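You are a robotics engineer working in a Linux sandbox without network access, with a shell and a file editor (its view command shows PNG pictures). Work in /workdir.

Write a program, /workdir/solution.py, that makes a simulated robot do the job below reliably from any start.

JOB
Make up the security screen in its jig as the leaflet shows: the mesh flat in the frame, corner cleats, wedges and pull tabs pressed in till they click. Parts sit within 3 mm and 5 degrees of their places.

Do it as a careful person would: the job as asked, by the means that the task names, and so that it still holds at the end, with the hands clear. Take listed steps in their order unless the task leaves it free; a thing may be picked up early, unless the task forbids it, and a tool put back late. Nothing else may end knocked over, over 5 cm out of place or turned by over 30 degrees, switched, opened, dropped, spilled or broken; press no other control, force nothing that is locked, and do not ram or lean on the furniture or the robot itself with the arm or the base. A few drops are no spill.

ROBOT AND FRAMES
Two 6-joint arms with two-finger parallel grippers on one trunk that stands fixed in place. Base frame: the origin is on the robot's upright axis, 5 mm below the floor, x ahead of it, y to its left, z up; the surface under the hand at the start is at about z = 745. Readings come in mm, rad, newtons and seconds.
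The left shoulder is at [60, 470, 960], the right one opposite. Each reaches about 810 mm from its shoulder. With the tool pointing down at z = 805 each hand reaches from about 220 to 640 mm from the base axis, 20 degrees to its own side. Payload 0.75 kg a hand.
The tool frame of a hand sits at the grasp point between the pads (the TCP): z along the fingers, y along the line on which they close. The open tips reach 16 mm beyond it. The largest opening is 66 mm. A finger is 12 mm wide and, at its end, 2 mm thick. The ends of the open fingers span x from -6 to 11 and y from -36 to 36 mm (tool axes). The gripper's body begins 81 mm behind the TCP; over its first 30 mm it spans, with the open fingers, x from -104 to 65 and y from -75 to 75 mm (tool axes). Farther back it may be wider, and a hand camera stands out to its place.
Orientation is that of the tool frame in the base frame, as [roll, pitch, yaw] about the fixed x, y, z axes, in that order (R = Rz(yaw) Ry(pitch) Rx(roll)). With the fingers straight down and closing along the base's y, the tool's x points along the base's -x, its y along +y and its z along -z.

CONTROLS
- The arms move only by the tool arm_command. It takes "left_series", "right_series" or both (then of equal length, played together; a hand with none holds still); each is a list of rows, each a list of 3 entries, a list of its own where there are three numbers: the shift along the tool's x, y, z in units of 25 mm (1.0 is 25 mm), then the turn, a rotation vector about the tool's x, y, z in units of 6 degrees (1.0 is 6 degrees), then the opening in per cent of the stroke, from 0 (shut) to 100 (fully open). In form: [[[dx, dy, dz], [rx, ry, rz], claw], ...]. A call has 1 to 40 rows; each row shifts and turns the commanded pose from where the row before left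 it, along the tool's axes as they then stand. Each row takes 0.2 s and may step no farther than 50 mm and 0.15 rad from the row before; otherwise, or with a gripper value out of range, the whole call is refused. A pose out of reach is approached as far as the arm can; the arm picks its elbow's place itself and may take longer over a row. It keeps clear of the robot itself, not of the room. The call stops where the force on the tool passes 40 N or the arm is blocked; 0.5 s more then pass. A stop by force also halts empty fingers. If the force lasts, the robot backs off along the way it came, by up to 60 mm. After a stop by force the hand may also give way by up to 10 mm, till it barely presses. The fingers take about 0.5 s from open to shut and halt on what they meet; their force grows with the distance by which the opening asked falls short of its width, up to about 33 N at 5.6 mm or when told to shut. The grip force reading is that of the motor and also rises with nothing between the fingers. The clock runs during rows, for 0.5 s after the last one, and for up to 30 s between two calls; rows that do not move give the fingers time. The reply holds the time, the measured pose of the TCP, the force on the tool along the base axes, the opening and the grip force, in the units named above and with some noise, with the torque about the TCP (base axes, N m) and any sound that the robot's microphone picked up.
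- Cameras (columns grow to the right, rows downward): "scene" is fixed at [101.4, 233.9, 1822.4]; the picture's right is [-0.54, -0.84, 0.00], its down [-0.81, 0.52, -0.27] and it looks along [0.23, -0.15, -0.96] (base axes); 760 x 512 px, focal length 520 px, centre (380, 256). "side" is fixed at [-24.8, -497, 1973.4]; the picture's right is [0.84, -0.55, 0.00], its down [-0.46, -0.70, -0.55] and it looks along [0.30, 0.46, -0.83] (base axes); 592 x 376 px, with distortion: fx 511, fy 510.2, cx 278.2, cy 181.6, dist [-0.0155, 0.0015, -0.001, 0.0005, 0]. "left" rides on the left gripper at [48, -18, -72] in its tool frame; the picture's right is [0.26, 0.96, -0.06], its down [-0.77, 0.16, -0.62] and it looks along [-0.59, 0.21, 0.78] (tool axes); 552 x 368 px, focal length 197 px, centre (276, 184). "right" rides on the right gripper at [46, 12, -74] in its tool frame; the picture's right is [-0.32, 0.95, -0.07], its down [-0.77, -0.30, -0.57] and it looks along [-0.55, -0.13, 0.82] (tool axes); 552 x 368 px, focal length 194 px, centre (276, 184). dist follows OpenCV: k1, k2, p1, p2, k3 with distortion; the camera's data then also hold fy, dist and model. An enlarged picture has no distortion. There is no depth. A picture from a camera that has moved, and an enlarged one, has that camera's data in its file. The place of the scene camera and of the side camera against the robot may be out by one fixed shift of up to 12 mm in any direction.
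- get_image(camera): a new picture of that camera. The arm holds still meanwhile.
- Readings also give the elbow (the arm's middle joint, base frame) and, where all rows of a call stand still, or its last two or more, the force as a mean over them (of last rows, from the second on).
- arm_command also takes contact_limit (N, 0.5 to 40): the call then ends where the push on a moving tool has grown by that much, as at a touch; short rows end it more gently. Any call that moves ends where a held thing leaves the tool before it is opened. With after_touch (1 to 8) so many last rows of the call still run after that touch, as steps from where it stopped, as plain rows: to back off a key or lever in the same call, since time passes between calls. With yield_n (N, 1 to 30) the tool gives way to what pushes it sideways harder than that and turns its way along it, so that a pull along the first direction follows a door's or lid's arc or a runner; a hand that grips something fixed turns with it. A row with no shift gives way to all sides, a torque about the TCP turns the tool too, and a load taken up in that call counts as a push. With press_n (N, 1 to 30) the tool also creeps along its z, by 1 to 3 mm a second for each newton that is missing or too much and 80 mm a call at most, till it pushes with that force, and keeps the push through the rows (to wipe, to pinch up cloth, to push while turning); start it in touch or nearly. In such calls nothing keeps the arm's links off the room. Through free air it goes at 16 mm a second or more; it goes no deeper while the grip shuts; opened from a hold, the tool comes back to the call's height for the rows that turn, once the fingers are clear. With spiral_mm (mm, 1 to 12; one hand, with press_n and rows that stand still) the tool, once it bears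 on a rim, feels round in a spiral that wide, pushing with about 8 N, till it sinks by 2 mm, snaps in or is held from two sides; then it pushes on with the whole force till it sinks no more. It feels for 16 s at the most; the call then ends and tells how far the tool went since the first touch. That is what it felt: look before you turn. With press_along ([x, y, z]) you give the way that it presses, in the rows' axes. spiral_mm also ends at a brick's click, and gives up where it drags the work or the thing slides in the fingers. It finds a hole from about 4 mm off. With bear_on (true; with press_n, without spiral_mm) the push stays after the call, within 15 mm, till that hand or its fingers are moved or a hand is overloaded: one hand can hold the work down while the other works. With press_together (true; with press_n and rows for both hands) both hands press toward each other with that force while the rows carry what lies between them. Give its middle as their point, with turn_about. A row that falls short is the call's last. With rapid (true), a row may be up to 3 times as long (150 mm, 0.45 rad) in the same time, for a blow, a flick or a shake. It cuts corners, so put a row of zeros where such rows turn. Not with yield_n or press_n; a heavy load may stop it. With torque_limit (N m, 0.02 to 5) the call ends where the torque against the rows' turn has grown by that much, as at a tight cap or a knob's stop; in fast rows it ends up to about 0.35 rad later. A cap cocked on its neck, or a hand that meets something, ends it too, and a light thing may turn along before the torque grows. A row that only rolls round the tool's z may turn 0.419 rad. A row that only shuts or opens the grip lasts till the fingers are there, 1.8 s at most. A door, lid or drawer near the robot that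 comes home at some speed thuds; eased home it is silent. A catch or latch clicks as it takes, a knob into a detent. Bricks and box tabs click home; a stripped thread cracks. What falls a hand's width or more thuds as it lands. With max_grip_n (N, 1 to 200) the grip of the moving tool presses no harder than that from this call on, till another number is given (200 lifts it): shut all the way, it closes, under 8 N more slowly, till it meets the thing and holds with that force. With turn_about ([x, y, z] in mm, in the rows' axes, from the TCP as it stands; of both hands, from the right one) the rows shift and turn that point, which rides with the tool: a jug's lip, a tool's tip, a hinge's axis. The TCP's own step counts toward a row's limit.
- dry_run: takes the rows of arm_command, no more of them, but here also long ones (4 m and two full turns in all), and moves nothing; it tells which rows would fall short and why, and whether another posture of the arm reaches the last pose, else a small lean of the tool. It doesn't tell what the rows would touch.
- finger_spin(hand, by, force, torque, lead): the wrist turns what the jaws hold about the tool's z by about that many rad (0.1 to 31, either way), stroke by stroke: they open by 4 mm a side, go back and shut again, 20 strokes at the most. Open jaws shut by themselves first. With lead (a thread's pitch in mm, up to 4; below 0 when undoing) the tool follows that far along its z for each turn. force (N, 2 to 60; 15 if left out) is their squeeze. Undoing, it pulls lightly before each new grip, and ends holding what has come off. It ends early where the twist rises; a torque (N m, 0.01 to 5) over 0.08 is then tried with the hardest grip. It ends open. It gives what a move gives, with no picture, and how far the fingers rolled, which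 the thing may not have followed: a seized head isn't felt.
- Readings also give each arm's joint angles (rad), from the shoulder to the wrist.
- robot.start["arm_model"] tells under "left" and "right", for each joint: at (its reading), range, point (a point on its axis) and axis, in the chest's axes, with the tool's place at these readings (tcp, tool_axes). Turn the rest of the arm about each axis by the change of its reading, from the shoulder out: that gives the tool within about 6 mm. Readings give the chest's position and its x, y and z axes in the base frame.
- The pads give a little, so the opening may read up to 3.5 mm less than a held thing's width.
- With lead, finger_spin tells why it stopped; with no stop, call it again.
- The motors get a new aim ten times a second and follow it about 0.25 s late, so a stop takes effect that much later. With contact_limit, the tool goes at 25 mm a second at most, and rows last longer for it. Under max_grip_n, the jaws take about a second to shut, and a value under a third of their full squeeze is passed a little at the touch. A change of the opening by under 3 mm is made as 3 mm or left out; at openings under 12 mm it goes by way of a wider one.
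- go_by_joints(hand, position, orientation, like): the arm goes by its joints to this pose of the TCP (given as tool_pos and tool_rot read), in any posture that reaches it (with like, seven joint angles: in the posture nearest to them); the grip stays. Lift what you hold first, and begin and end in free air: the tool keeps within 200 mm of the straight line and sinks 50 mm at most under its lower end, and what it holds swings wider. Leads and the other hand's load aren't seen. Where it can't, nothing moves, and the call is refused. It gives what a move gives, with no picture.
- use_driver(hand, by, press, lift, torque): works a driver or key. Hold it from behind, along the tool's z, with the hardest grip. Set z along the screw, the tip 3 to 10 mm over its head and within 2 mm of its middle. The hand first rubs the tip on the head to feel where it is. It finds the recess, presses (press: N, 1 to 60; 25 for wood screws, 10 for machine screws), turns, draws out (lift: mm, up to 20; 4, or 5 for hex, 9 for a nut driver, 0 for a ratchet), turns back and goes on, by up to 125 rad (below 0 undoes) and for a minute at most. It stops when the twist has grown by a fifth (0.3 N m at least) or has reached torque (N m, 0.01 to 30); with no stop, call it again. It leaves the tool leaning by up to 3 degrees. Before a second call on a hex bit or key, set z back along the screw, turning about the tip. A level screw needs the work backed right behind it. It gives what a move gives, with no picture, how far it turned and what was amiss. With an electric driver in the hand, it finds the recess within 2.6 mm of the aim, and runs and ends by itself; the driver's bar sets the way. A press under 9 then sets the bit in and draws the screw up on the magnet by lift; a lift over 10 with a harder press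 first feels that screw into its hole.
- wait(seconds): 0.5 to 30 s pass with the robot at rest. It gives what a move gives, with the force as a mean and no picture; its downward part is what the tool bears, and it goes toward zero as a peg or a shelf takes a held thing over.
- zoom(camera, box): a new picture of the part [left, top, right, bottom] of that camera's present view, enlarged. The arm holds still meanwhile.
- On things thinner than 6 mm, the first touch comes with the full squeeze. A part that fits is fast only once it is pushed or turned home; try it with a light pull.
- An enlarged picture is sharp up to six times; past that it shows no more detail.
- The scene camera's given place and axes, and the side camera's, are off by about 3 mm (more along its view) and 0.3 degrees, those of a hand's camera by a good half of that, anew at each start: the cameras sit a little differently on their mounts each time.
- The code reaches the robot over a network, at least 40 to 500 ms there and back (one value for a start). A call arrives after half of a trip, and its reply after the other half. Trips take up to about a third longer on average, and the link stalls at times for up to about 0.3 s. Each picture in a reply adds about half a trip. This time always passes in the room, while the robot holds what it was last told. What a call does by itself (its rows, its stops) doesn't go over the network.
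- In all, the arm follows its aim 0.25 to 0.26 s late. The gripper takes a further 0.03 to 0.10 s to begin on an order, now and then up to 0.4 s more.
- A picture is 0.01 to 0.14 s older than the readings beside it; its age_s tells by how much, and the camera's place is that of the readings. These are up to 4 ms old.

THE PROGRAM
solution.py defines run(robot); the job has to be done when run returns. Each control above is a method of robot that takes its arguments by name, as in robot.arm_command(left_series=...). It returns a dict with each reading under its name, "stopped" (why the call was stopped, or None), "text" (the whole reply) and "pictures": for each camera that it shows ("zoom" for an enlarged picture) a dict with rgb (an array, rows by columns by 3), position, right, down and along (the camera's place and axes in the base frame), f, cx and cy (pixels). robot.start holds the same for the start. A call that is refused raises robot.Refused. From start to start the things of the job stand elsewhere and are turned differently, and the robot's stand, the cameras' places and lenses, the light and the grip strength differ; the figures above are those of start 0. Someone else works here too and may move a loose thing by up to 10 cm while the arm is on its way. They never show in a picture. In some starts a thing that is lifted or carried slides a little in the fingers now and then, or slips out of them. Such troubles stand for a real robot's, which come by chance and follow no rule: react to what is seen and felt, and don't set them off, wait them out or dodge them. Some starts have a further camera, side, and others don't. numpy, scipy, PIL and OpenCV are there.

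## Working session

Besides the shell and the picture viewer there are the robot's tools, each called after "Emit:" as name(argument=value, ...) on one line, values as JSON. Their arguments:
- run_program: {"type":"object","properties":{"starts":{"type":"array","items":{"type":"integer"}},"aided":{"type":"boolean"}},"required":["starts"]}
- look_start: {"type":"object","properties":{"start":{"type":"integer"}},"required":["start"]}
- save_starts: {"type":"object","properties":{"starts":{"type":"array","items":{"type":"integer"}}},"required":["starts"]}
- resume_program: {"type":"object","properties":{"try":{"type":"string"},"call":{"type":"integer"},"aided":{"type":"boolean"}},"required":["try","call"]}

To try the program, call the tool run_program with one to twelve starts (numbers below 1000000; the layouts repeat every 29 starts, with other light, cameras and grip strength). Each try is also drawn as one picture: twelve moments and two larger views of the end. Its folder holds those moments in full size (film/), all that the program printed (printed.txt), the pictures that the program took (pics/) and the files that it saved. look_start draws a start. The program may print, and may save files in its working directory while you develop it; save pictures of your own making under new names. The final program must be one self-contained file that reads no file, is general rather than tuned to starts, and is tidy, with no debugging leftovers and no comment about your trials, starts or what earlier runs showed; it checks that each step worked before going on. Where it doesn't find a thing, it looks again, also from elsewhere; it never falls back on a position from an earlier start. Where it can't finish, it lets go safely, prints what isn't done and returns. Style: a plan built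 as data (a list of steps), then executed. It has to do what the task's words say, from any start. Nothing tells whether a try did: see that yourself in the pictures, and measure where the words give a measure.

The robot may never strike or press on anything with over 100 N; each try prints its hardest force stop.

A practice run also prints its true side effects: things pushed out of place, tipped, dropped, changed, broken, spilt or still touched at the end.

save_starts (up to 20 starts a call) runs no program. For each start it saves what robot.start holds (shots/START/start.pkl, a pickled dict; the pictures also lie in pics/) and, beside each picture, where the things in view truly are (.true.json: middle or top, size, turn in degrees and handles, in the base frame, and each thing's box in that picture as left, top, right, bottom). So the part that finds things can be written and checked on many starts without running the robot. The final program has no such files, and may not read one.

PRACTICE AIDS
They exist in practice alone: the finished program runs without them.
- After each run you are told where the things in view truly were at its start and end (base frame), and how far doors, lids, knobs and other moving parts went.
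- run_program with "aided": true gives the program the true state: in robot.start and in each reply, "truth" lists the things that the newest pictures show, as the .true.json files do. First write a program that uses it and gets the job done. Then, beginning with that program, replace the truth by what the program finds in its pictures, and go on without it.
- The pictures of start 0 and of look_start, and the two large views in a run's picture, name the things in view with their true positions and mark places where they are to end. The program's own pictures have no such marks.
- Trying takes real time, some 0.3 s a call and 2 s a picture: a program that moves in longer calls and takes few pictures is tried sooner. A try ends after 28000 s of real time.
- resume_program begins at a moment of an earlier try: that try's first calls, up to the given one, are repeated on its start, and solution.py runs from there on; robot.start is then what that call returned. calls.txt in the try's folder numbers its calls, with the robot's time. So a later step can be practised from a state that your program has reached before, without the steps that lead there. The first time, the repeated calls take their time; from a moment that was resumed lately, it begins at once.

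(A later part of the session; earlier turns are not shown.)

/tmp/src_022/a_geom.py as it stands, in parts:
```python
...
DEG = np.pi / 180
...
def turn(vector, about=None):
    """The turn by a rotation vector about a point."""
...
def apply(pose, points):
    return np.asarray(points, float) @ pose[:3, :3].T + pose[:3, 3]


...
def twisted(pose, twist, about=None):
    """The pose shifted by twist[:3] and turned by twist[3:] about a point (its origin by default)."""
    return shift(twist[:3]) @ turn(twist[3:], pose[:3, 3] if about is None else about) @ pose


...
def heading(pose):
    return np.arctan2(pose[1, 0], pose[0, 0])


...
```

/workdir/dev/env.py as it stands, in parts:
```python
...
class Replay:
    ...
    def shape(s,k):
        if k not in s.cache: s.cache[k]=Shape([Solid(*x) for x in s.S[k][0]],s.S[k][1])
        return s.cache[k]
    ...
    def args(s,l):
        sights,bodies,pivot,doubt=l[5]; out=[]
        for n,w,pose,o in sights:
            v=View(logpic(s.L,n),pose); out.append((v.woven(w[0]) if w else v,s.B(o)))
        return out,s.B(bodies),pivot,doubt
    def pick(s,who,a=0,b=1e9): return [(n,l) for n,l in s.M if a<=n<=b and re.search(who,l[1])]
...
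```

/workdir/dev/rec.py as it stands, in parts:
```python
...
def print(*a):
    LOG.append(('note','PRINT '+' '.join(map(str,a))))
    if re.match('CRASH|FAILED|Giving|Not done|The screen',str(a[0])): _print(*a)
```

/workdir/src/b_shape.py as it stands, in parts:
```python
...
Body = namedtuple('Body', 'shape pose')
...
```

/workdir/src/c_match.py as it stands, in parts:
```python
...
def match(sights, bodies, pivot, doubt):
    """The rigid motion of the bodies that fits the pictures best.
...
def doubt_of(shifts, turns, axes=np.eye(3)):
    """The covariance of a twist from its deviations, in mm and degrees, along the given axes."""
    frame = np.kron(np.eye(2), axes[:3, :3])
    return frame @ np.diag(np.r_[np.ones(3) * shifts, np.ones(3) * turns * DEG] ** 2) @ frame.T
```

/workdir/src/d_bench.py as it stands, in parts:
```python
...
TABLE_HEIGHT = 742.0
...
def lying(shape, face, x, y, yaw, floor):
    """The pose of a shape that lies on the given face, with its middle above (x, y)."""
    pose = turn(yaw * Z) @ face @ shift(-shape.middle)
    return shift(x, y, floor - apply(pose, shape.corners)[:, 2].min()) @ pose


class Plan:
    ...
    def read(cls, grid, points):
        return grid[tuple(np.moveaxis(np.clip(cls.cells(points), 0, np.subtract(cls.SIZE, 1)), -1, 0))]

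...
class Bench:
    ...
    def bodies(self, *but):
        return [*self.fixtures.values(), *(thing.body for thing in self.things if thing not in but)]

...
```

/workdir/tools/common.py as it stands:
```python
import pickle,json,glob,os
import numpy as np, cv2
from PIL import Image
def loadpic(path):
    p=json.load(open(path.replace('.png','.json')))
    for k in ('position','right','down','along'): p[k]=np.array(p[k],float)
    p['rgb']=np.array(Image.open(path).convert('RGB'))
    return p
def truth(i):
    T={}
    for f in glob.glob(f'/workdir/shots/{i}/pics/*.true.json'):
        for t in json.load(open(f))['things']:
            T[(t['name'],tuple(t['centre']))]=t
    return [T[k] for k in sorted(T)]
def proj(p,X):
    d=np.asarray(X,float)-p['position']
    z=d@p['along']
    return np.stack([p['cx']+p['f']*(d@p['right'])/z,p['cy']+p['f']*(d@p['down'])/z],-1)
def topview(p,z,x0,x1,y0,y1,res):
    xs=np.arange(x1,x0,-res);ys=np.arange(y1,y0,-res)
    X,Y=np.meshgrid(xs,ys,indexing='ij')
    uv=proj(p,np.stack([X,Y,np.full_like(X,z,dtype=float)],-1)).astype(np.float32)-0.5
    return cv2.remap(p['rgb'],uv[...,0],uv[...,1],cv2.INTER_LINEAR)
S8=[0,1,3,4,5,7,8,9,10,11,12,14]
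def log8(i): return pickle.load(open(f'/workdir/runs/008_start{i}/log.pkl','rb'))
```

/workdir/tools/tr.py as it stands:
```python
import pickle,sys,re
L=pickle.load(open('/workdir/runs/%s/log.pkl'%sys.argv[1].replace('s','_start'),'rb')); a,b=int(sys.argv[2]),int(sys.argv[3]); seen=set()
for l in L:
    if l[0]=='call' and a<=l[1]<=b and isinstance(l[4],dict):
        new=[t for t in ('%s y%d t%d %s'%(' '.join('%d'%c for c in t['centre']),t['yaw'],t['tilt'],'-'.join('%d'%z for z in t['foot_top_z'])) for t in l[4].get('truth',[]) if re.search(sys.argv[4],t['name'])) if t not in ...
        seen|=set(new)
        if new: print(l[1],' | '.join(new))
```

```bash
cd /workdir && cat src/d_bench.py
```

```text
# ---------------------------------------------------------------- what lies on the bench

# faces: the ways a part can lie, the usual ones first; tint: the weights of log colour that make it stand out.
Kind = namedtuple('Kind', 'name shape outline count symmetric tint faces rare_faces')
YELLOWISH, GREENISH, LIGHT, DIM = (1.0, 0.3, -0.9), (-1.3, 1.4, -0.25), (0.3, 0.3, 0.3), (-0.35, -0.2, -0.05)
TABLE_HEIGHT = 742.0
CERTAIN, SURE, LIKELY = 1.3, 1.05, 0.75
UNDRAWN = {'board': 1.0, 'mesh': 0.62}  # These don't look like their drawings, so their likeness is taken for granted.
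HALF_TURN = turn(np.pi * Z)


def rolled(*angles):
    return [turn(angle * DEG * X) for angle in angles]


def trapezium(length, width, mitre=0.0):
    x, y = length / 2, width / 2
    return np.array([(-x, -y), (x, -y), (x - mitre, y), (mitre - x, y), (-x, -y)])


def part_kinds(scale):
    """The kinds of loose things, the large ones first."""
    angle = np.array([(-24, -24), (24, -24), (24, -9), (-9, -9), (-9, 24), (-24, 24), (-24, -24)])
    flat, toppled, anyhow = (rolled(0), []), (rolled(0), rolled(180, 90, -90)), (rolled(0, 49, 90, 180), [])
    rows = (('board', board_solids(), trapezium(140, 156), 1, True, YELLOWISH, *flat),
            ('mesh', mesh_solids(), trapezium(178, 118), 1, True, DIM, *flat),
            ('long bar', bar_solids(FRAME_LONG, False), trapezium(239, 36, 36), 2, False, GREENISH, *toppled),
            ('short bar', bar_solids(FRAME_SHORT, True), trapezium(179, 36, 36), 2, False, GREENISH, *toppled),
            ('long wedge', wedge_solids(103.5, 92), trapezium(207, 16), 2, True, DIM, *anyhow),
            ('short wedge', wedge_solids(57, 56.4), trapezium(114, 16), 2, True, DIM, *anyhow),
            ('cleat', cleat_solids(), angle, 4, False, LIGHT, *toppled),
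            ('tab', tab_solids(), trapezium(28, 28), 2, True, DIM, rolled(90, 0), []))
    return {name: Kind(name, Shape(solids, scale), outline * scale, *rest) for name, solids, outline, *rest in rows}


class Thing:
    """A loose thing, with the covariance of its pose about its middle and how well its model fitted the picture."""

    def __init__(self, kind, pose, doubt, merit=SURE):
        self.kind, self.pose, self.doubt, self.merit = kind, pose, doubt, merit
        self.clicked = self.seated = self.unclear = False

    @property
    def body(self):
        return Body(self.kind.shape, self.pose)

    @property
    def middle(self):
        return apply(self.pose, self.kind.shape.middle)


def corners_of(body):
    return apply(body.pose, body.shape.corners)


def lying(shape, face, x, y, yaw, floor):
    """The pose of a shape that lies on the given face, with its middle above (x, y)."""
    pose = turn(yaw * Z) @ face @ shift(-shape.middle)
    return shift(x, y, floor - apply(pose, shape.corners)[:, 2].min()) @ pose


class Plan:
    """A picture as seen from straight above, for finding outlines."""
    STEP, CORNER, SIZE = 2.5, np.array([100.0, -800.0]), (340, 640)
    PLACES = np.moveaxis(np.indices(SIZE), 0, -1) * STEP + CORNER

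    def __init__(self, view, beyond_table):
        self.view, self.height = view, TABLE_HEIGHT + 10
        pixels = view.project(np.dstack([self.PLACES, np.full(self.SIZE, self.height)]))[0]
        tones = cv2.GaussianBlur(np.log(sample(view.rgb, pixels) + 20), (0, 0), 0.9)
        reach = np.min([np.linalg.norm(self.PLACES - point[:2], axis=2) for point in SHOULDERS.values()], 0)
        self.shown = view.shows(pixels) & ~beyond_table
        self.free = self.shown & (reach < 780) & (np.abs(self.PLACES - (600, 30)) < (405, 660)).all(2)
        self.contrast = cv2.morphologyEx(tones, cv2.MORPH_GRADIENT, np.ones((3, 3))).max(2)
        self.even = self.free & (self.contrast < 0.12)
        self.cast = np.median(tones[self.even], axis=0) if self.even.any() else np.zeros(3, np.float32)
        self.tones, self.ground = tones - self.cast, np.full(self.SIZE, -0.08, np.float32)
        self.change, self.changed = np.zeros(self.SIZE, np.float32), np.zeros(self.SIZE, bool)
        self.murky = np.zeros(self.SIZE, bool)  # Where dark parts show only as a change.

    @classmethod
    def cells(cls, points):
        return np.round((points[..., :2] - cls.CORNER) / cls.STEP).astype(np.int32)

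    @classmethod
    def area(cls, points):
        """The cells within the hull of the points."""
        mask = np.zeros(cls.SIZE, np.uint8)
        return cv2.fillConvexPoly(mask, cv2.convexHull(cls.cells(points)[:, ::-1]), 1).astype(bool)

    @classmethod
    def read(cls, grid, points):
        return grid[tuple(np.moveaxis(np.clip(cls.cells(points), 0, np.subtract(cls.SIZE, 1)), -1, 0))]

    def lifted(self, place, height):
        """Where a thing that shows at this place of the plan really is, if it is that high."""
        eye = self.view.pose[:3, 3]
        return eye[:2] + (place - eye[:2]) * (eye[2] - height) / (eye[2] - self.height)

    def beyond_table(self):
        """The cells outside the hull of the even patches that have the table's colour."""
        count, labels = cv2.connectedComponents(cv2.erode(np.uint8(self.even), np.ones((7, 7))))
        grey = [k for k in range(1, count) if np.ptp(np.median(self.tones[labels == k], axis=0)) < 0.18]
        return self.free & ~self.area(self.PLACES[cv2.dilate(np.uint8(np.isin(labels, grey)), np.ones((11, 11))) > 0])

    def compare(self, earlier):
        """Marks the cells around which things look otherwise than in an earlier plan."""
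        change = self.tones - earlier.tones
        change -= np.median(change[self.free], axis=0)
        self.change = np.abs(change - cv2.blur(np.clip(change, -0.05, 0.05), (61, 61))).mean(2)
        self.changed = cv2.blur(np.float32(self.change > 0.08), (11, 11)) > 0.1

    def cover(self, body, but=False):
        """Rules out what the body hides."""
        eye, corners = self.view.pose[:3, 3], corners_of(body)
        stretch = (eye[2] - self.height) / np.maximum(eye[2] - corners[:, 2:], 20)
        self.free &= ~self.area(eye + (corners - eye) * stretch) | but

    def note(self, thing):
        """Takes in a known thing.  Wedges lie on the board, and a dropped part may lie on the mesh or the frame."""
        if thing.kind.name == 'board':
            self.ground[self.area(corners_of(thing.body))] = -0.4
        elif thing.merit >= SURE or thing.seated:
            self.cover(thing.body, self.changed & (thing.seated or thing.kind.name == 'mesh'))

    def outlines(self, corners, tint, count, yaws, where=True, rims=False):
        """The best (score, place, yaw) at which a line through the corners shows, with the tint to its left.

        With rims, the tint may also be in the line alone.
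        """
        slope = np.array(np.gradient(np.maximum(self.tones @ np.float32(tint), self.ground)))
        slope = np.where(self.murky & (tint == DIM), np.gradient(np.maximum(self.change, 0.05)), slope)
        slope *= self.shown / np.sqrt((slope ** 2).sum(0) + 0.02 ** 2)
        radius = np.linalg.norm(corners, axis=1).max()
        rim = int(radius / self.STEP) + 3
        slope = np.pad(slope, ((0, 0), (rim, rim), (rim, rim)))
        best, angles = np.zeros(self.SIZE, np.float32), np.zeros(self.SIZE)
        for yaw in np.arange(*yaws, 3.5 / radius):
            turned, sides = np.asarray(corners) @ turn(yaw * Z)[:2, :2].T, []
            for a, b in zip(turned, turned[1:]):
                inward = np.float32(unit(b - a)[::-1] * (-1, 1))
                field = inward[0] * slope[0] + inward[1] * slope[1]
                if rims:
                    field = np.maximum(field, -0.8 * np.roll(field, -np.round(1.6 * inward).astype(int), (0, 1)))
                points = np.linspace(a, b, 4 + int(np.linalg.norm(b - a) / 22))[1:-1] - inward
                cells = np.round(points / self.STEP).astype(int) + rim
                sides.append(sum(field[i:i + self.SIZE[0], j:j + self.SIZE[1]] for i, j in cells) / len(cells))
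            score = 0.6 * sum(sides) / len(sides) + 0.4 * np.minimum.reduce(sides)
            angles[score > best] = yaw
            best = np.maximum(best, score)
        best, found = (best + 0.2 * self.changed) * self.free * where, []
        for _ in range(count):
            cell = np.unravel_index(best.argmax(), self.SIZE)
            found.append((best[cell], self.PLACES[cell], angles[cell]))
            best[np.linalg.norm(self.PLACES - self.PLACES[cell], axis=2) < 15] = 0
        return found


def overlap(*things):
    """The share of the smaller of two things' footprints that lies within the other."""
    first, second = (Plan.area(corners_of(thing.body)) for thing in things)
    return (first & second).sum() / max(min(first.sum(), second.sum()), 1)


class Bench:
    """The jig and the things around it, as the scene camera shows them."""

    def __init__(self, robot):
        self.robot = robot
        self.things, self.lost, self.vain_searches = [], [], Counter()
        self.fixtures = {f'trunk {k}': Body(Shape([solid]), np.eye(4)) for k, solid in enumerate(trunk_solids())}
        self.overview = self.latest = self.earlier = self.scale = self.kinds = self.footprints = None
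        self.beyond_table = np.zeros(Plan.SIZE, bool)

    @property
    def jig(self):
        return self.fixtures['jig'].pose

    def bodies(self, *but):
        return [*self.fixtures.values(), *(thing.body for thing in self.things if thing not in but)]

    def of_kind(self, name):
        return [thing for thing in self.things if thing.kind.name == name]

    def loose(self, name):
        return [thing for thing in self.of_kind(name) if not thing.seated]

    def on_jig(self, point):
        return (np.abs(apply(inv(self.jig), point)) < self.fixtures['jig'].shape.high)[:2].all()

    def in_board(self, kind, pose):
        """Whether this is the pose of a wedge that stands in a groove of the board."""
        places = [inv(board.pose) @ pose for board in self.of_kind('board') if 'wedge' in kind.name]
        return any(place[2, 2] > 0.97 and abs(wrap(4 * heading(place))) < 4 * 8 * DEG
                   and np.abs(place[:2, 3]).max() < 80 * self.scale for place in places)

    def lose(self, thing):
        self.things.remove(thing)
        self.lost.append(thing)

    def times_lost(self, thing):
        return sum(other.kind is thing.kind and np.linalg.norm(other.middle - thing.middle) < 10 for other in self.lost)

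    def prepared(self, view, kind, point):
        return view.woven(point) if kind.name == 'mesh' else view

    def look(self):
        self.overview = View(self.robot.get_image(camera='scene')['pictures']['scene'])
        return Plan(self.overview, self.beyond_table)

    def close_up(self, point, radius):
        view = self.overview
        pixel, depth = view.project(point)
        half = view.size * np.clip(view.focal * (radius + 15) / depth / view.size[1], 1 / 12, 1 / 2)
        pixel = np.clip(pixel, half, view.size - half)
        box = np.clip(np.r_[pixel - half, pixel + half], 0, np.tile(view.size, 2))
        return View(self.robot.zoom(camera='scene', box=box.tolist())['pictures']['zoom'])

    def find_jig(self):
        """Finds the jig, whose apparent size gives the size of all parts, and the leaflet behind it."""
        plan, trials = self.look(), []
        for scale in (0.94, 0.98, 1.02, 1.06):
            trials.append((*plan.outlines(trapezium(280, 220) * scale, YELLOWISH, 1, (0, np.pi))[0], scale))
        _, place, yaw, scale = max(trials, key=lambda trial: trial[0])
        pose = shift(*place, TABLE_HEIGHT + PLATE * scale) @ turn((yaw - np.pi) * Z)
        view = self.close_up(pose[:3, 3], 185)
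        eye = view.pose[:3, 3]
        for size in (5.0, 1.0):
            ray = np.r_[unit(pose[:3, 3] - eye), 0, 0, 0] * 5 * size
            doubt = doubt_of(size, (0.02, 0.02, 0.3 * size)) + np.outer(ray, ray)
            found = match([(view, [])], [Body(Shape(jig_solids(), scale), pose)], pose[:3, 3], doubt)
            pose = found.motion @ pose
            ratio = (eye[2] - TABLE_HEIGHT) / (eye[2] - pose[2, 3] + PLATE * scale)
            pose[:3, 3], scale = eye + ratio * (pose[:3, 3] - eye), scale * ratio
        if found.share < 0.35:
            raise Trouble('the jig is not to be seen')
        self.scale, self.kinds, self.beyond_table = scale, part_kinds(scale), plan.beyond_table()
        self.fixtures['jig'] = Body(Shape(jig_solids(), scale), pose)

        behind = (plan.PLACES - pose[:2, 3]) @ pose[:2, :2]
        where = (np.abs(behind[..., 0]) < 250) & (behind[..., 1] > 110) & (behind[..., 1] < 330)
        lower_edge = [(x, 0) for x in (-215, -100, 0, 100, 215)]
        score, place, yaw = plan.outlines(lower_edge, LIGHT, 1, (-120 * DEG, -60 * DEG), where)[0]
        if score > 0.2:
            self.fixtures['leaflet'] = Body(Shape(leaflet_solids()), shift(*place, TABLE_HEIGHT) @ turn(yaw * Z))

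    def floor_under(self, points, *but):
        return heights_under(points, self.bodies(*but), TABLE_HEIGHT)

    def free_places(self, thing, face):
        """Poses in which the thing could lie firmly on the table or on the work, and how awkward they are."""
        shape, jig = thing.kind.shape, self.fixtures['jig']
        worktop, work, heights = Plan.area(self.footprints), Plan.area(corners_of(jig)), np.full(Plan.SIZE, TABLE_HEIGHT)
        heights[work] = self.floor_under(Plan.PLACES[work], thing)
        for body in self.bodies(thing, *(other for other in self.things if other.seated)):
            if body is not jig:
                heights[Plan.area(corners_of(body))] = np.inf
        explained = cv2.dilate(np.uint8(work | Plan.area(corners_of(thing.body))), np.ones((13, 13)))
        strange = cv2.dilate(np.uint8(self.latest.contrast > 0.2) * (1 - explained), np.ones((7, 7)))
        points = shape.points[np.argsort(shape.rank)[:60]]
        spread = apply(lying(shape, face, 0, 0, 0, 0), points)[:, :2]
        ends = np.c_[spread > 0.4 * spread.max(0), spread < 0.4 * spread.min(0)]
        found = []
        for level in (0, PLATE, PLATE + STOP_HEIGHT, PLATE + BAR_HEIGHT):
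            floor = TABLE_HEIGHT + level * self.scale
            room = cv2.distanceTransform(np.uint8(heights < floor + 1), cv2.DIST_L2, 3) * Plan.STEP * worktop
            middles = Plan.PLACES[::6, ::6][((room > 10) & (work | (level == 0)))[::6, ::6]]
            poses = np.array([lying(shape, face, 0, 0, yaw * DEG, floor) for yaw in range(0, 360, 10)])
            poses = (np.array([shift(x, y, 0) for x, y in middles]).reshape(-1, 1, 4, 4) @ poses).reshape(-1, 4, 4)
            outline = points @ poses[:, :2, :3].transpose(0, 2, 1) + poses[:, None, :2, 3]
            least, borne = Plan.read(room, outline).min(1), Plan.read(heights, outline) > floor - 1
            hidden = (level > 0) * (0.5 + 9 * thing.unclear) + 1.5 * (level > PLATE + STOP_HEIGHT and thing.kind.tint == DIM)
            costs = (np.linalg.norm(poses[:, :2, 3] - self.jig[:2, 3], axis=1) / 1500 + hidden
                     + 2 * np.maximum(1 - least / 40, 0) ** 2 + 0.8 * (1 - borne.mean(1))
                     + 6 * Plan.read(strange, outline).any(1))
            firm = (least > 8) & (borne @ ends).all(1)
            found.append((poses[firm], costs[firm]))
        return (np.concatenate(column) for column in zip(*found))

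    def support(self, kind, face, place, yaw):
        """The height of what a thing at this place would lie on, and whether it would lie level."""
        shape = kind.shape
        if kind.name == 'board':
            return TABLE_HEIGHT, True
        if kind.name == 'mesh':
            return TABLE_HEIGHT + REST_HEIGHT, True
        pose = lying(shape, face, *place, yaw, TABLE_HEIGHT)
        if self.in_board(kind, pose):
            return TABLE_HEIGHT + BOARD_FLOOR * self.scale, True
        low, floor, high = np.percentile(self.floor_under(apply(pose, shape.points[shape.rank < 0.1])), (20, 75, 92))
        return floor, high - low < 1

    def examine(self, plan, kind, place, yaw, faces):
        """Takes a closer look at an outline; gives the thing in the pose that fits best."""
        shape, trials, sight, view = kind.shape, [], None, None
        for face in faces:
            floor, level = self.support(kind, face, place, yaw)
            lean = 1.0 if level else 4.0
            x, y = plan.lifted(place, floor + 0.7 * np.ptp(apply(face, shape.corners)[:, 2]))
            if not view:
                sight = self.close_up([x, y, floor], shape.radius) if plan.view is self.overview else plan.view
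                view = self.prepared(sight, kind, [x, y, floor])
                view.glaring = kind.tint == GREENISH and plan.read(plan.tones, place).mean() > -0.1
            ways = 4 if shape.radius < 45 or kind.name == 'board' else 2
            for way in range(ways // 2 if kind.symmetric and abs(face[2, 2]) > 0.99 else ways):
                pose = lying(shape, face, x, y, yaw + way * 2 * np.pi / ways, floor)
                axes = turn(heading(pose) * Z)
                roll = 4.0 if kind.name == 'tab' else 0.5 * lean ** 2
                slack = 9.0 if kind.name in UNDRAWN else 4.0
                doubt = doubt_of((slack, slack, 0.2 * lean ** 2), (roll, 0.1 * lean ** 2, 220 / shape.radius), axes)
                found = match([(view, self.bodies())], [Body(shape, pose)], apply(pose, shape.middle), doubt)
                doubt = doubt_of((1.5 * lean, 1.5 * lean, lean), (2 * roll + 2, lean, 50 / shape.radius), axes)
                thing = Thing(kind, found.motion @ pose, doubt)
                like = UNDRAWN.get(kind.name) or likeness(sight, thing.body, self.bodies(), TABLE_HEIGHT, plan.cast)
                thing.merit = min(like + found.share, 5 * like) * ~Plan.read(self.beyond_table, thing.middle)
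                thing.unclear = kind.tint == DIM and (not level or self.on_jig(thing.middle))
                trials.append((like + found.share / 2 + 0.02 * (face is kind.faces[0]), thing))
            if level and floor > TABLE_HEIGHT + 1 and trials[0][1].merit > SURE:
                break
        return max(trials, key=lambda trial: trial[0])[1]

    def missing(self, kind):
        return len(self.of_kind(kind.name)) < kind.count

    def candidates(self, plan, kind, where):
        """Adds the missing things of this kind that the plan shows beyond doubt; gives the doubtful ones."""
        for thing in self.things:
            plan.note(thing)
        doubtful, yaws = [], (0, np.pi * (2 - kind.symmetric))
        for score, place, yaw in plan.outlines(kind.outline, kind.tint, 12, yaws, where, kind.name not in UNDRAWN):
            if score > 0.4 and self.missing(kind) and plan.read(plan.free, place):
                thing = self.examine(plan, kind, place, yaw, kind.faces)
                if thing.merit < LIKELY and score > 0.7 and kind.rare_faces:
                    thing = self.examine(plan, kind, place, yaw, kind.faces + kind.rare_faces)
                telling = np.clip(score - 0.78, 0, 0.17) * (thing.unclear and plan.read(plan.murky, place))
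                thing.merit += min(score, 1) - 0.8 + 5 * telling - 0.1 * self.times_lost(thing)
                if thing.merit >= (SURE if kind.name in UNDRAWN else CERTAIN):
                    self.things.append(thing)
                    plan.note(thing)
                elif thing.merit > LIKELY - 0.1 * self.vain_searches[kind.name]:
                    doubtful.append(thing)
        return doubtful

    def fill_in(self, doubtful):
        """Takes the best of the doubtful things for those that are missing, unless another part lies there."""
        for thing in sorted(doubtful, key=lambda thing: -thing.merit):
            rivals = [other for other in self.things if not (other.seated or {thing.kind.name, other.kind.name} & {*UNDRAWN})]
            if self.missing(thing.kind) and all(overlap(thing, other) < 0.4 for other in rivals):
                self.things.append(thing)

    def find(self, plan, wanted, elsewhere=False):
        """Looks for the wanted kind all over the plan, and for other missing things in the given cells."""
        doubtful = [thing for thing in self.loose(wanted) if thing.merit < SURE]
        self.things = [thing for thing in self.things if thing not in doubtful]
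        for kind in self.kinds.values():
            where = kind.name == wanted or elsewhere
            found = self.candidates(plan, kind, where) if self.missing(kind) and np.any(where) else []
            if kind.name in UNDRAWN:
                self.fill_in(found)
            else:
                doubtful += found
        self.fill_in(doubtful)

    def mesh_on_frame(self, margin=0.0):
        """The pose of the mesh against the frame, taken to lie half sunk into its recess; None if it isn't there."""
        shape, pose = self.kinds['mesh'].shape, self.jig @ shift((BAR_LEDGE + BAR_HEIGHT) / 2 * self.scale * Z)
        view = self.close_up(pose[:3, 3], shape.radius + margin)
        pose, share = match_weave(view, Body(shape, pose))
        frame = [thing.body for thing in self.things if thing.seated]
        if share < 0.33 or not frame:
            return None
        sights = [(view, [Body(shape, pose), self.fixtures['jig']])]
        return inv(match(sights, frame, self.jig[:3, 3], doubt_of((1.5, 1.5, 0.01), (0.01, 0.01, 0.5))).motion) @ pose

    def survey(self, wanted, anew):
        """Looks for the wanted kind, and for other things where something has changed since the last look anew.

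        Things on the jig are left as they are known, as the hands have seen them better.
        """
        def holds_good(thing):
            moved = plan.changed[Plan.area(corners_of(thing.body))].mean() > 0.1
            return self.on_jig(thing.middle) or not moved and (thing.merit >= SURE or thing.kind.name != wanted)

        plan, work = self.look(), Plan.area(corners_of(self.fixtures['jig']))
        plan.compare(self.latest or plan)
        self.things, self.latest = list(filter(holds_good, self.things)), plan
        plan.compare(self.earlier or plan)
        plan.murky = work & (not anew)
        boards = set(self.of_kind('board'))
        if 'leaflet' in self.fixtures:
            plan.cover(self.fixtures['leaflet'])
        if wanted == 'mesh' and not self.of_kind('mesh'):
            pose = self.mesh_on_frame()
            self.things += [Thing(self.kinds['mesh'], pose, doubt_of(2, 1))] * (pose is not None)
        self.find(plan, wanted, not self.earlier or plan.changed)
        for board in set(self.of_kind('board')) - boards:
            self.things.remove(board)
            self.things.append(self.examine(plan, board.kind, board.middle[:2], heading(board.pose), rolled(0)))
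        if anew or not self.earlier:
            self.earlier = plan
        for mesh in self.of_kind('mesh'):
            under = shift(*mesh.middle[:2], TABLE_HEIGHT) @ turn(heading(mesh.pose) * Z)
            self.fixtures.setdefault('rest', Body(Shape(rest_solids()), under))
        if self.footprints is None:
            self.footprints = np.vstack([corners_of(self.fixtures['jig']), *(corners_of(t.body) for t in self.things)])
```

```bash
cd /workdir && awk '$2=="s9"||$2=="s10"||$2=="s12"' runs/025_start98/notes.txt | cut -c4-150 | grep -E "survey|tumble|PRINT|pick|rescue|seat|relay" | grep -v '!'; python3 tools/tr.py 025s98 540 800 'long.*wedge|wedge.*long' | cut -c1-40 | awk '{printf "%s; ",$0}' | sed 's/ 7[0-9][0-9]-[78][0-9][0-9]//g'
```

```text
s9 441 survey lw1.5[ 465 -254  759] lw1.5[ 423 -260  759]
s9 452 pick w 15.4 in hand [-2.5 -0.3 -2.3  0.3  2.4  0.5]
s9 499 seat right cost 5.7 at [-55.9   0.   11.8] z [35.  0.] off [-0.1 -0.8  0.6 -0.1  0.1  0. ] click False
s9 544 PRINT far long wedge: the long wedge is not where it was put
s9 554 survey lw1.6[ 426 -260  759] lw?1.8[567  15 774]/48
s9 562 PRINT far long wedge: the long wedge slipped out of the fingers
s9 568 survey lw1.6[ 426 -260  759] lw?2.2[501 141 765]/45
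s9 584 survey lw1.6[ 426 -260  759] lw1.8[528 205 750]/179
s9 584 rescue left cost 5.4 at [-26.3  -4.1   3.7] z [  0. -46.] to [518.9 205.2 746.6]
s9 597 pick w 15.4 in hand [-1.8  1.2 -1.4  0.5  0.3  0.3]
s9 598 PRINT far long wedge: the long wedge slipped out of the fingers
s9 606 survey lw1.8[528 205 750]/179 lw1.7[ 461 -160  750]/179
s9 615 pick w 5.7 in hand [-0.5 -0.1  1.  -0.   1.4  0.3]
s9 627 survey lw1.7[ 461 -160  750]/179 lw1.9[521 202 750]/179
s9 627 tumble left cost 4.1 at [0.  0.  6.8] z [ 0. -0.] to [520.8 204.9 759.8]
s9 639 pick w 4.9 in hand [-1.  -0.2  0.9 -0.   0.3  0.1]
s9 651 survey lw1.7[ 461 -160  750]/179 lw1.8[522 199 750]/179
s9 651 tumble left cost 4.1 at [0.  0.  6.8] z [ 0. -0.] to [520.7 205.3 759.2]
s9 663 pick w 4.9 in hand [-1.9 -0.2  0.9  0.1  0.2  0.3]
s9 676 survey lw1.7[ 461 -160  750]/179 lw1.9[523 213 750]/90
s9 676 tumble left cost 4.1 at [0.  0.  6.8] z [ 0. -0.] to [520.5 205.2 758.4]
s9 685 pick w 4.9 in hand [ 0.2  0.2  0.5 -0.7  1.8 -0.3]
s9 697 survey lw1.9[523 213 750]/90 lw1.8[363 -49 750]/179
s9 697 tumble right cost 4.5 at [0.  0.  6.8] z [ 0. -0.] to [369.4 -49.2 758.9]
s9 709 pick w 4.9 in hand [ 1.6  0.3  1.3 -0.6 -0.2  0.1]
s9 721 survey lw1.9[523 213 750]/90 lw1.9[464 262 750]/179
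s9 721 tumble left cost 4.3 at [0.  0.  5.9] z [-10.  -0.] to [475.  279.4 758.8]
s9 730 pick w 4.9 in hand [ 1.4 -0.   1.1 -0.  -1.3  0.4]
s9 742 survey lw1.9[523 213 750]/90 lw1.9[446 271 750]/90
s9 742 tumble left cost 4.2 at [0.  0.  6.8] z [ 0. -0.] to [444.7 279.9 758.6]
s9 751 pick w 7.2 in hand [ 0.6 -1.4  0.4 -0.3 -0.2 -1. ]
s9 763 survey lw1.9[523 213 750]/90 lw1.9[515 273 748]/49
s9 763 tumble left cost 11.0 at [ 0.   3.4 11.2] z [  0. -90.] to [520.  294.6 753.9]
s9 772 pick w 15.6 in hand [  2.1   0.   -3.8 -12.5  -2.4   0.2]
s9 819 seat left cost 6.9 at [55.9  1.2 10.8] z [-20. -13.] off [ 1.6 -1.6 -2.8 -9.1 -0.8  0.8] click True
s10 821 survey lw1.9[523 213 750]/90
s10 831 pick w 7.0 in hand [-0.6  0.4  0.1 -0.7 -0.   0. ]
s10 843 survey lw2.0[518 224 748]/49
s10 843 tumble left cost 11.0 at [ 0.   3.4 11.2] z [  0. -90.] to [519.9 204.4 753.9]
s10 853 pick w 15.4 in hand [ -0.3  -0.3  -1.5 -11.9  -1.6  -0.3]
s10 900 seat left cost 9.2 at [-25.4  -0.1   9.7] z [  0. -14.] off [ 0. -0. -0.  0.  0.  0.] click False
s10 936 pick w 15.4 in hand [-1.8 -0.3 -0.   0.5  0.1 -1. ]
s10 978 seat left cost 1.0 at [-55.9   0.   11.3] z [-28.   0.] off [-0.8 -0.6  0.1 -0.2 -0.6  0.1] click True
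s12 1059 survey sw0.9[ 286 -189  750]
s12 1107 PRINT left short wedge: the short wedge was missed by the fingers
s12 1123 survey sw1.2[ 287 -192  749]/49
s12 1131 PRINT left short wedge: the short wedge was missed by the fingers
s12 1147 survey sw1.1[ 287 -192  749]/49
s12 1157 pick w 16.7 in hand [ 1.   1.4  0.9  0.5 -0.8  0.8]
s12 1164 relay right cost 10.1 at [-12.2  -3.6   6.6] z [  0. -49.] to [339.7 -20.6 748.5]
s12 1177 pick w 15.6 in hand [ -0.1  -0.4  -0.1 -13.   -0.7   0.1]
s12 1216 seat left cost 5.9 at [-12.2  -0.1   9.7] z [  0. -14.] off [-0.3  0.1  0.3  0.2  0.2  0.6] click True
540 571 19 769 y-87 t46 | 425 -2; 541 570 19 769 y-87 t47; 542 567 19 769 y-86 t49; 560 571 20 769 y-88 t50; 561 568 20 797 y-88 t49; 562 504 155 767 y-127 t166; 574 506 155 767 y-128 t167; 575 503 157 796 y-128 t167; 576 527 212 771 y179 t168; 577 528 211 751 y-179 t176; 578 527 211 747 y-180 t178; 579 527 211 743 y-180 t180; 595 425 -259 753 y-86 t5; 596 423 -260 786 y-86 t5; 598 460 -158 743 y10 t180; 613 527 212 743 y-179 t180; 614 524 214 772 y-180 t179; 615 524 214 772 y-180 t179; 616 518 213 770 y180 t136; 617 518 213 770 y180 t136; 618 519 212 754 y180 t135; 619 519 211 754 y180 t135; 620 520 211 747 y180 t135; 621 520 207 743 y-180 t180; 634 520 208 743 y-180 t180; 637 521 208 743 y-179 t180; 638 520 210 773 y-180 t179; 639 519 210 773 y-180 t179; 640 519 212 772 y180 t135; 641 520 212 771 y180 t135; 642 520 212 753 y180 t135; 644 521 212 747 y180 t135; 645 521 205 743 y-180 t180; 660 522 204 743 y-180 t180; 661 523 205 743 y180 t180; 662 521 207 773 y180 t180; 663 521 208 773 y180 t180; 664 521 213 772 y180 t135; 666 520 212 752 y-180 t135; 667 520 212 752 y-180 t135; 668 521 212 748 y180 t135; 669 522 212 747 y180 t135; 670 522 211 747 y180 t135; 671 522 219 744 y180 t90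; 684 458 -159 774 y10 t180; 686 367 -46 771 y89 t136; 687 367 -45 770 y89 t136; 688 367 -46 753 y89 t136; 690 367 -45 747 y89 t136; 691 369 -44 745 y89 t167; 692 360 -45 743 y92 t180; 699 333 -33 743 y92 t180; 705 333 -34 743 y92 t180; 706 334 -34 743 y92 t180; 708 332 -32 772 y92 t179; 709 332 -31 772 y92 t179; 710 463 284 771 y-180 t136; 712 462 286 753 y-180 t136; 713 462 285 753 y-180 t136; 714 462 285 747 y-180 t136; 715 463 289 743 y179 t180; 716 462 268 743 y-173 t180; 728 462 268 743 y-173 t179; 729 462 270 775 y-174 t180; 730 462 270 776 y-174 t180; 731 442 287 769 y-179 t135; 733 443 287 752 y-179 t135; 735 444 286 747 y-178 t135; 736 444 287 747 y-178 t139; 737 444 278 744 y-178 t90; 748 444 278 743 y-177 t66; 749 444 281 743 y-177 t79; 750 444 282 777 y-178 t85; 751 443 282 777 y-178 t85; 752 519 301 767 y171 t55; 754 519 300 749 y171 t55; 756 518 302 743 y171 t55; 757 518 301 742 y171 t50; 758 514 280 742 y170 t49; 770 515 278 742 y170 t49; 771 513 276 777 y169 t45; 773 580 14 795 y91 t7; 774 580 13 795 y91 t7; 775 582 13 780 y91 t7; 778 582 13 779 y91 t7; 779 582 13 780 y91 t6; 780 584 14 782 y91 t7; 781 582 13 781 y91 t7; 782 582 13 780 y91 t7; 783 582 13 781 y91 t7; 785 583 13 781 y90 t7; 786 583 14 780 y90 t7; 787 583 13 782 y91 t7; 789 583 13 768 y91 t8; 790 583 17 767 y91 t4; 791 584 18 767 y91 t4; 792 583 18 767 y91 t4; 793 584 19 766 y91 t3; 794 583 19 766 y91 t3; 795 583 19 765 y91 t3; 796 584 19 765 y91 t3; 797 583 19 765 y91 t2; 799 584 19 766 y91 t3; 
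```

```bash
cd /workdir && awk '$2=="s9" && $3<545' runs/025_start98/notes.txt | cut -c7-130 | grep -v watch_load; python3 tools/tr.py 025s98 465 545 'long.*wedge|wedge.*long' | cut -d'|' -f1 | awk '{printf "%s; ",$0}'; echo; awk '$2=="s10" && $3>853 && $3<936' runs/025_start98/notes.txt | cut -c7-130 | grep -v watch_load;  python3 tools/tr.py 025s98 860 985 'long.*wedge|wedge.*long' | awk '{printf "%s; ",$0}'
```

```text
440 STEP 9 far long wedge
441 survey lw1.5[ 465 -254  759] lw1.5[ 423 -260  759]
452 pick w 15.4 in hand [-2.5 -0.3 -2.3  0.3  2.4  0.5]
462 lower [  2.3  -0.5   2.3 -16.   -0.7  -0.4]
488 press 6.0 False
495 press 30.0 False
499 review True [-0.1 -0.8  0.6 -0.1  0.1  0. ] TRUE d[-13   3  -1] tilt 49 vs 0
499 seat right cost 5.7 at [-55.9   0.   11.8] z [35.  0.] off [-0.1 -0.8  0.6 -0.1  0.1  0. ] click False
508 touch -0.8
514 press 30.0 False
516 review True [ 0.9 -1.4  2.5  0.2  0.1  0.1] TRUE d[-15   4  -2] tilt 49 vs 0
522 touch -1.1
529 press 33.0 False
531 review True [ 0.4 -1.3  2.6  0.3  0.2  0. ] TRUE d[-15   4  -3] tilt 49 vs 0
536 touch -3.0
542 press 36.0 False
544 review False [ 0. -0. -0.  0.  0.  0.] TRUE d[-17   5   0] tilt 49 vs 0
544 PRINT far long wedge: the long wedge is not where it was put
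465 581 16 769 y-88 t16 759-779 ; 467 581 16 770 y-88 t17 759-780; 468 581 16 769 y-88 t17 759-780; 469 581 16 769 y-88 t16 759-780; 470 582 16 769 y-88 t16 759-779; 471 582 16 769 y-89 t16 759-779; 476 582 16 769 y-89 t17 759-779; 477 581 16 769 y-88 t17 759-779; 485 580 16 770 y-88 t17 759-781; 486 580 16 770 y-88 t18 759-781; 487 580 16 770 y-87 t18 759-782; 490 579 16 771 y-87 t18 759-783; 492 578 16 771 y-87 t19 759-782; 493 578 16 770 y-86 t20 759-782; 494 577 15 770 y-86 t21 759-781; 495 578 16 772 y-86 t20 759-784; 497 574 17 770 y-88 t23 760-780; 498 572 16 769 y-87 t49 757-780; 515 571 18 769 y-87 t49 757-780; 520 571 17 769 y-87 t49 757-780; 522 572 17 769 y-87 t49 757-780; 523 572 17 769 y-87 t48 757-780; 537 571 18 769 y-87 t46 757-780; 538 571 18 769 y-87 t45 757-780; 539 571 19 769 y-87 t46 757-780; 541 570 19 769 y-87 t47 757-780; 542 567 19 769 y-86 t49 757-780; 
 866 lower [-0.   0.3  2.4 -5.9 -0.  -0.4]
 889 press 6.0 False
 896 press 30.0 False
 900 review False [ 0. -0. -0.  0.  0.  0.] TRUE d[-2 11 -2] tilt 2 vs 0
 900 seat left cost 9.2 at [-25.4  -0.1   9.7] z [  0. -14.] off [ 0. -0. -0.  0.  0.  0.] click False
 905 touch 4.4
 910 press 30.0 False
 912 review False [ 0. -0. -0.  0.  0.  0.] TRUE d[-1 11 -2] tilt 2 vs 0
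 918 touch 5.4
 924 press 33.0 False
 926 review True [-0.4 -0.7  3.9 -1.1 -1.1  0.4] TRUE d[-1 10 -6] tilt 2 vs 2
860 449 21 778 y-89 t5 766-790 | 584 18 763 y91 t0 755-770; 861 449 19 779 y-89 t6 765-794; 862 448 20 779 y-89 t7 763-794; 864 448 22 768 y-88 t7 756-781; 865 448 21 768 y-88 t7 756-781; 872 448 21 768 y-88 t7 755-781; 876 448 21 768 y-88 t7 755-780; 879 448 20 768 y-88 t7 755-780; 883 448 20 768 y-88 t6 755-780; 886 584 18 763 y91 t0 755-771; 898 449 20 767 y-89 t2 755-779; 899 449 21 767 y-89 t2 755-779; 904 449 21 767 y-89 t3 755-779; 906 449 20 767 y-89 t3 755-779; 910 450 20 767 y-89 t2 755-779; 911 450 21 767 y-89 t2 755-779; 921 450 20 767 y-89 t2 755-778; 934 449 22 767 y-89 t2 755-779; 935 448 24 788 y-89 t2 775-800; 937 351 -40 777 y-89 t4 762-791; 938 351 -40 776 y-89 t4 762-791; 939 447 20 791 y-88 t1 782-800; 940 447 20 791 y-88 t1 782-799; 941 448 18 777 y-88 t1 767-786; 942 448 18 776 y-88 t1 767-786; 943 448 18 776 y-89 t1 766-785; 945 449 18 768 y-88 t1 758-779; 946 449 19 767 y-88 t2 755-779; 947 449 18 767 y-88 t2 755-779; 949 449 15 764 y-89 t1 755-773 | 584 18 763 y92 t0 755-770; 950 449 14 764 y-89 t0 755-772; 954 449 14 764 y-89 t1 755-773; 956 449 13 764 y-89 t0 755-772; 958 449 13 764 y-89 t1 755-772; 959 449 13 764 y-88 t1 755-773; 966 584 18 763 y92 t0 755-771; 969 449 13 764 y-88 t1 755-772; 974 449 14 764 y-88 t1 755-772; 975 449 14 763 y-88 t0 755-770; 
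```

```bash
cd /workdir && sed -n '/^def match(/,$p' src/c_match.py | sed -n '1,150p'; sed -n '/def learn/,$p' src/e_kin.py; sed -n '/^class Replay/,$p' dev/env.py | head -90
```

```text
def match(sights, bodies, pivot, doubt):
    """The rigid motion of the bodies that fits the pictures best.

    sights are pairs of a view and the other bodies in it; doubt is the covariance of a twist about the pivot.
    """
    stiffness = np.linalg.inv(doubt)
    nothing = Match(np.eye(4), np.zeros((6, 6)), -np.inf, 0.0, 0.0)

    def refined(motion, reach, starts, windows):
        moved = [Body(shape, motion @ pose) for shape, pose in bodies]
        about = apply(motion, pivot)
        traced = [(view, visible_edges(view, moved, others)) for view, others in sights]
        traced = [(view, edges) for view, edges in traced if len(edges.points) > 5]
        if not traced:
            return nothing
        rates = np.vstack([edge_rates(view, edges, about) for view, edges in traced])
        peaks = [np.vstack(column) for column in zip(*(edge_peaks(*pair, reach, 2 + reach // 4) for pair in traced))]
        edges = Edges(*(np.concatenate(column) for column in zip(*(edges for _, edges in traced))))
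        local = np.linalg.inv(stiffness + rates.T @ rates / len(rates) / (reach / 5) ** 2)
        pull = -twist_between(np.eye(4), motion, pivot)
        twist, fit, information = settle(rates, peaks, edges, stiffness, pull, draws(local, starts), windows)
        total = edges.weight.sum()
        score = fit - 0.3 * total - 0.7 * (twist - pull) @ stiffness @ (twist - pull)
        return Match(twisted(motion, twist, about), information, score, fit / total, fit)

    view, others = sights[0]
    edges = visible_edges(view, bodies, others)
    if len(edges.points) <= 5:
        return nothing
    rates = edge_rates(view, edges, pivot)
    spread = np.sqrt(((rates @ doubt) * rates).sum(1).mean())
    twists = rough_twists(view, edges, pivot, doubt, 3) if spread > 4 else [np.zeros(6)]
    trials = [refined(twisted(np.eye(4), twist, pivot), 12, 40, (4, 3, 2.5, 2, 1.5, 1.5)) for twist in twists]
    trials = [refined(trial.motion, 6, 8, (2.5, 2, 1.5, 1.5)) for trial in sorted(trials, key=lambda t: -t.score)[:2]]
    return refined(max(trials, key=lambda trial: trial.score).motion, 4, 1, (1.5, 1.3, 1.3, 1.3))


def best_guess(sights, shape, pivot, guesses):
    """Matches each guess of (pose, doubt, head start); gives the pose that fits best and the share of its edges."""
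    trials = [(match(sights, [Body(shape, pose)], pivot, doubt), pose, start) for pose, doubt, start in guesses]
    found, pose, _ = max(trials, key=lambda trial: trial[0].score + trial[2])
    return found.motion @ pose, found.share


def match_weave(view, body):
    """The pose of a level wire mesh near the body's, and the share of it in which the period of its wires shows."""
    (shape, pose), fine, size = body, 6, 2560
    pitch, marks = WIRE_PITCH * shape.high[0] / MESH_LONG, np.arange(-65, 65, 1 / fine)
    grid, wave = np.dstack(np.meshgrid(pitch * marks, pitch * marks, 1.0, indexing='ij')), np.exp(2j * np.pi * marks)
    halves, crossings = shape.high[:2] / pitch, marks[::fine]

    def grain():
        tones = np.log(sample(view.rgb, view.project(apply(pose, grid))[0]) + 20)
        return tones - cv2.GaussianBlur(tones, (0, 0), 4)

    def ripple(axis, middles=marks, breadth=3.3):
        """From 0 to 1, how clearly the wires that run along the axis show: along it, in strips with these middles."""
        strips = np.exp(-0.5 * ((marks - np.c_[middles]) / breadth) ** 2) / (2.5 * breadth * fine)
        energy = (np.abs(np.tensordot(grain(), strips * wave, (1 - axis, 1))) ** 2).sum(1)
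        return energy / (energy + 0.022 ** 2)

    layers = (np.pad(np.float32(layer), (0, size - len(marks))) for layer in np.moveaxis(grain(), 2, 0))
    power = np.fft.fftshift(sum((cv2.dft(layer, flags=cv2.DFT_COMPLEX_OUTPUT) ** 2).sum(2) for layer in layers))
    yaws = np.linspace(-45, 135, 9000, endpoint=False) * DEG
    rings = size / fine * np.linspace(0.97, 1.02, 25)[:, None, None] * np.c_[np.sin(yaws), np.cos(yaws)]
    ring = sample(power, size / 2 + rings).max(0).reshape(2, -1).sum(0)
    pose = pose @ turn(yaws[gaussian_filter1d(ring, 8).argmax()] * Z)
    # The middle of the mesh is at a crossing of two wires; the ends of the wires tell at which.
    pose = pose @ shift(*(np.angle(-ripple(axis).sum(1) @ wave) * pitch / (2 * np.pi) for axis in (0, 1)), 0)
    woven, window = np.minimum(ripple(0), ripple(1).T), [2 * round(fine * half) + 1 for half in halves]
    shares = np.array([cv2.blur(woven, window[::-way])[::fine, ::fine] for way in SIDES])
    crosswise, *crossing = np.unravel_index(shares.argmax(), shares.shape)
    pose, near = pose @ shift(*(pitch * crossings[crossing]), 0) @ turn(crosswise * np.pi / 2 * Z), np.arange(-2, 3)
    ends = [(np.abs(marks - np.c_[near]) < halves[axis]) @ ripple(axis, [0], 0.4 * halves[1 - axis]) for axis in (0, 1)]
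    return pose @ shift(*(pitch * near[sums.argmax()] for sums in ends), 0), shares.max()


def doubt_of(shifts, turns, axes=np.eye(3)):
    """The covariance of a twist from its deviations, in mm and degrees, along the given axes."""
    frame = np.kron(np.eye(2), axes[:3, :3])
    return frame @ np.diag(np.r_[np.ones(3) * shifts, np.ones(3) * turns * DEG] ** 2) @ frame.T


    def learn(self, view, camera, pivot, landmarks, others, play=doubt_of(0.25, 0.08), least=0.45):
        """Corrects the values and the view's pose by where the landmarks show, given the play that they have.

        The match that is returned holds the motion that remains for the landmarks; it is None if they don't show.
        """
        rates = self.rates(camera, pivot)
        doubt = 2 * rates @ self.covariance @ rates.T + play + doubt_of(0.7, 0.25)
        before = view.pose = camera(self.values)
        found = match([(view, others)], landmarks, pivot, doubt)
        if found.share < least or found.count < 15:
            return None
        seen = -twist_between(np.eye(4), found.motion, pivot)
        damping = np.linalg.inv(np.eye(6) + 0.2 * found.information @ play) * 0.2
        pull = damping @ (found.information + np.linalg.inv(doubt)) @ seen
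        self.covariance = np.linalg.inv(np.linalg.inv(self.covariance) + rates.T @ damping @ found.information @ rates)
        self.values = self.values + self.covariance @ rates.T @ pull
        view.pose = camera(self.values)
        return found._replace(motion=view.pose @ inv(before) @ found.motion)


class Replay:
    def __init__(s,r):
        s.L=loadlog(r); s.S=[l[1] for l in s.L if l[0]=='shapes'][0]; s.cache={}; s.M=[]; n=0
        for l in s.L:
            if l[0]=='call': n=l[1]
            if l[0]=='match': s.M.append((n,l))
    def shape(s,k):
        if k not in s.cache: s.cache[k]=Shape([Solid(*x) for x in s.S[k][0]],s.S[k][1])
        return s.cache[k]
    def B(s,bs): return [Body(s.shape(k),p.astype(float)) for k,p in bs]
    def args(s,l):
        sights,bodies,pivot,doubt=l[5]; out=[]
        for n,w,pose,o in sights:
            v=View(logpic(s.L,n),pose); out.append((v.woven(w[0]) if w else v,s.B(o)))
        return out,s.B(bodies),pivot,doubt
    def pick(s,who,a=0,b=1e9): return [(n,l) for n,l in s.M if a<=n<=b and re.search(who,l[1])]
    def draw(s,n,l,again=False,k=0,filt=False):
        sights,bodies,pivot,doubt=s.args(l)
        if again: m=match(sights,bodies,pivot,doubt); M,sh=m.motion,m.share
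        else: M,sh=twisted(np.eye(4),l[4],pivot),l[2]
        v,o=sights[k]
        return label(overlay(v,[Body(b.shape,M@b.pose) for b in bodies],o,im=np.ascontiguousarray((v.smooth*1.5).clip(0,255).astype('u1')) if filt else None),'%d %s %.2f'%(n,l[1],sh))
class Dummy: pass
def state_at(r,n,L=None):
    """Fitter as saved at the last step end before call n."""
    L=L or loadlog(r); k=0; blob=None
    for l in L:
        if l[0]=='call': k=l[1]
        if l[0]=='state' and k<=n: blob=l[1]
    rb=Dummy(); rb.start=dict([l[1] for l in L if l[0]=='start'][0]); rb.start['pictures']={k:{**p,'rgb':cv2.imdecode(p['rgb'],1)} for k,p in rb.start['pictures'].items()}
    f=Fitter(rb); src=open('/workdir/dev/dbg.py').read(); exec(src[src.index('def load_state'):src.index('RESUME=')],globals()); load_state(f,blob); return f
def scenes(L): return [l[1] for l in L if l[0]=='call' and l[2]=='get_image' and l[3]['camera']=='scene']
class LogScene:
    """Serves a logged scene picture and the logged zooms that followed it."""
    def __init__(s,L,n):
        s.full=logpic(L,n); s.z=[]; s.hit=s.n=0
        for l in L:
            if l[0]=='call' and l[1]==n: s.truth=l[4].get('truth')
            if l[0]=='call' and l[1]>n:
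                if l[2]!='zoom': break
                s.z.append((np.array(l[3]['box']),logpic(L,l[1])))
    def get_image(s,camera): return {'pictures':{'scene':s.full}}
    def zoom(s,camera,box):
        s.n+=1; l,t,r,b=box; m=.12*(r-l); C=[(B[2]-B[0],k) for k,(B,p) in enumerate(s.z) if B[0]<l+1.5*m and B[1]<t+m and B[2]>r-1.5*m and B[3]>b-m]
        if C: s.hit+=1; return {'pictures':{'zoom':s.z[min(C)[1]][1]}}
        k=760/(r-l); p=dict(s.full); p.update(f=p['f']*k,cx=(p['cx']-l)*k,cy=(p['cy']-t)*k)
        p['rgb']=cv2.warpAffine(p['rgb'],np.array([[1/k,0,l+.5/k-.5],[0,1/k,t+.5/k-.5]]),(760,512),flags=cv2.WARP_INVERSE_MAP|cv2.INTER_CUBIC)
        return {'pictures':{'zoom':p}}
```

```bash
cd /workdir && sed -n '/^def likeness/,/^def /p' src/c_match.py | head -40; cat > dev/t_face.py <<'E'
exec(open('/workdir/dev/env.py').read())
import sys
for r in sys.argv[1:]:
    R=Replay(r); truth={l[1]:l[4].get('truth') for l in R.L if l[0]=='call' and isinstance(l[4],dict) and l[4].get('pictures')}
    last=None
    for n,l in R.pick('refind'):
        k,p=l[5][1][0]
        if len(l[5][1])>1 or n==last: continue
        sh=R.shape(k)
        if not(sh.high[0]>50 and sh.high[1]<10): continue
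        mid=apply(p,sh.middle)
        if mid[2]>754: continue
        last=n
        try: sights,bodies,pivot,doubt=R.args(l)
        except Exception as e: continue
        T=min((np.linalg.norm(np.array(x['centre'])-mid),x['tilt']) for x in truth[n] if 'wedge' in x['name'] and 'board' not in x['name'])
        pose=twisted(np.eye(4),l[4],pivot)@bodies[0].pose; mid=apply(pose,sh.middle); out=[]
        for a in (0,49,-49,90,-90,180):
            q=lying(sh,turn(a*DEG*X),*mid[:2],heading(pose),TABLE_HEIGHT)
            m=match(sights,[Body(sh,q)],mid,doubt_of((3,4,2),(2,1,1),turn(heading(pose)*Z)))
            out.append((a,m.score,m.share))
        best=max(out,key=lambda o:o[1])
        print(r,n,'true %d belief %d sh %.2f'%(T[1],np.degrees(np.arctan2(pose[2,1],pose[2,2])),l[2]),'best',best[0],' '.join('%d/%.2f'%o[1:] for o in out))
E
python3 dev/t_face.py 025s96 025s98 025s99 025s95
```

```text
def likeness(view, body, others, floor, cast):
    """How much of the difference between the picture and a drawing of the others goes when the body is drawn in.

    cast is the log colour in which the camera sees the grey table.
    """
    def features(tones):
        tones = (tones - tones.mean((1, 2), keepdims=True)) @ (np.eye(3) - 0.17)
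        return tones.reshape(len(tones), -1)

    def misfit(bodies):
        drawn = features(drawings(view, pixels, bodies, floor))
        return np.min([cdist(gain * drawn, seen, 'sqeuclidean') / (seen ** 2).sum(1) for gain in (0.55, 0.75, 1.0)])

    corners, depth = view.project(apply(body.pose, body.shape.corners))
    millimetre = view.focal / max(depth.mean(), 40)
    rim = np.clip(corners[:, None] + 5 * millimetre * np.array(QUARTERS), -1e4, 1e4)
    area = cv2.fillConvexPoly(np.zeros(view.rgb.shape[:2], np.uint8), cv2.convexHull(np.int32(rim).reshape(-1, 2)), 1)
    pixels = np.random.default_rng(0).permutation(np.argwhere(area)[:, ::-1])[:2000]
    if len(pixels) < 100:
        return 0.0
    shifts = 0.4 * millimetre * (np.argwhere(np.ones((13, 13))) - 6)
    seen = features(sample(np.log(view.smooth + 20), pixels + shifts[:, None]) - cast)
    return 1 - misfit([body, *others]) / misfit(others)


def visible_edges(view, bodies, others, most=700):Traceback (most recent call last):
  File "/workdir/dev/t_face.py", line 4, in <module>
    R=Replay(r); truth={l[1]:l[4].get('truth') for l in R.L if l[0]=='call' and isinstance(l[4],dict) and l[4].get('pictures')}
  File "<string>", line 53, in __init__
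  File "<string>", line 46, in loadlog
FileNotFoundError: [Errno 2] No such file or directory: '/workdir/runs/025s96/log.pkl'
```

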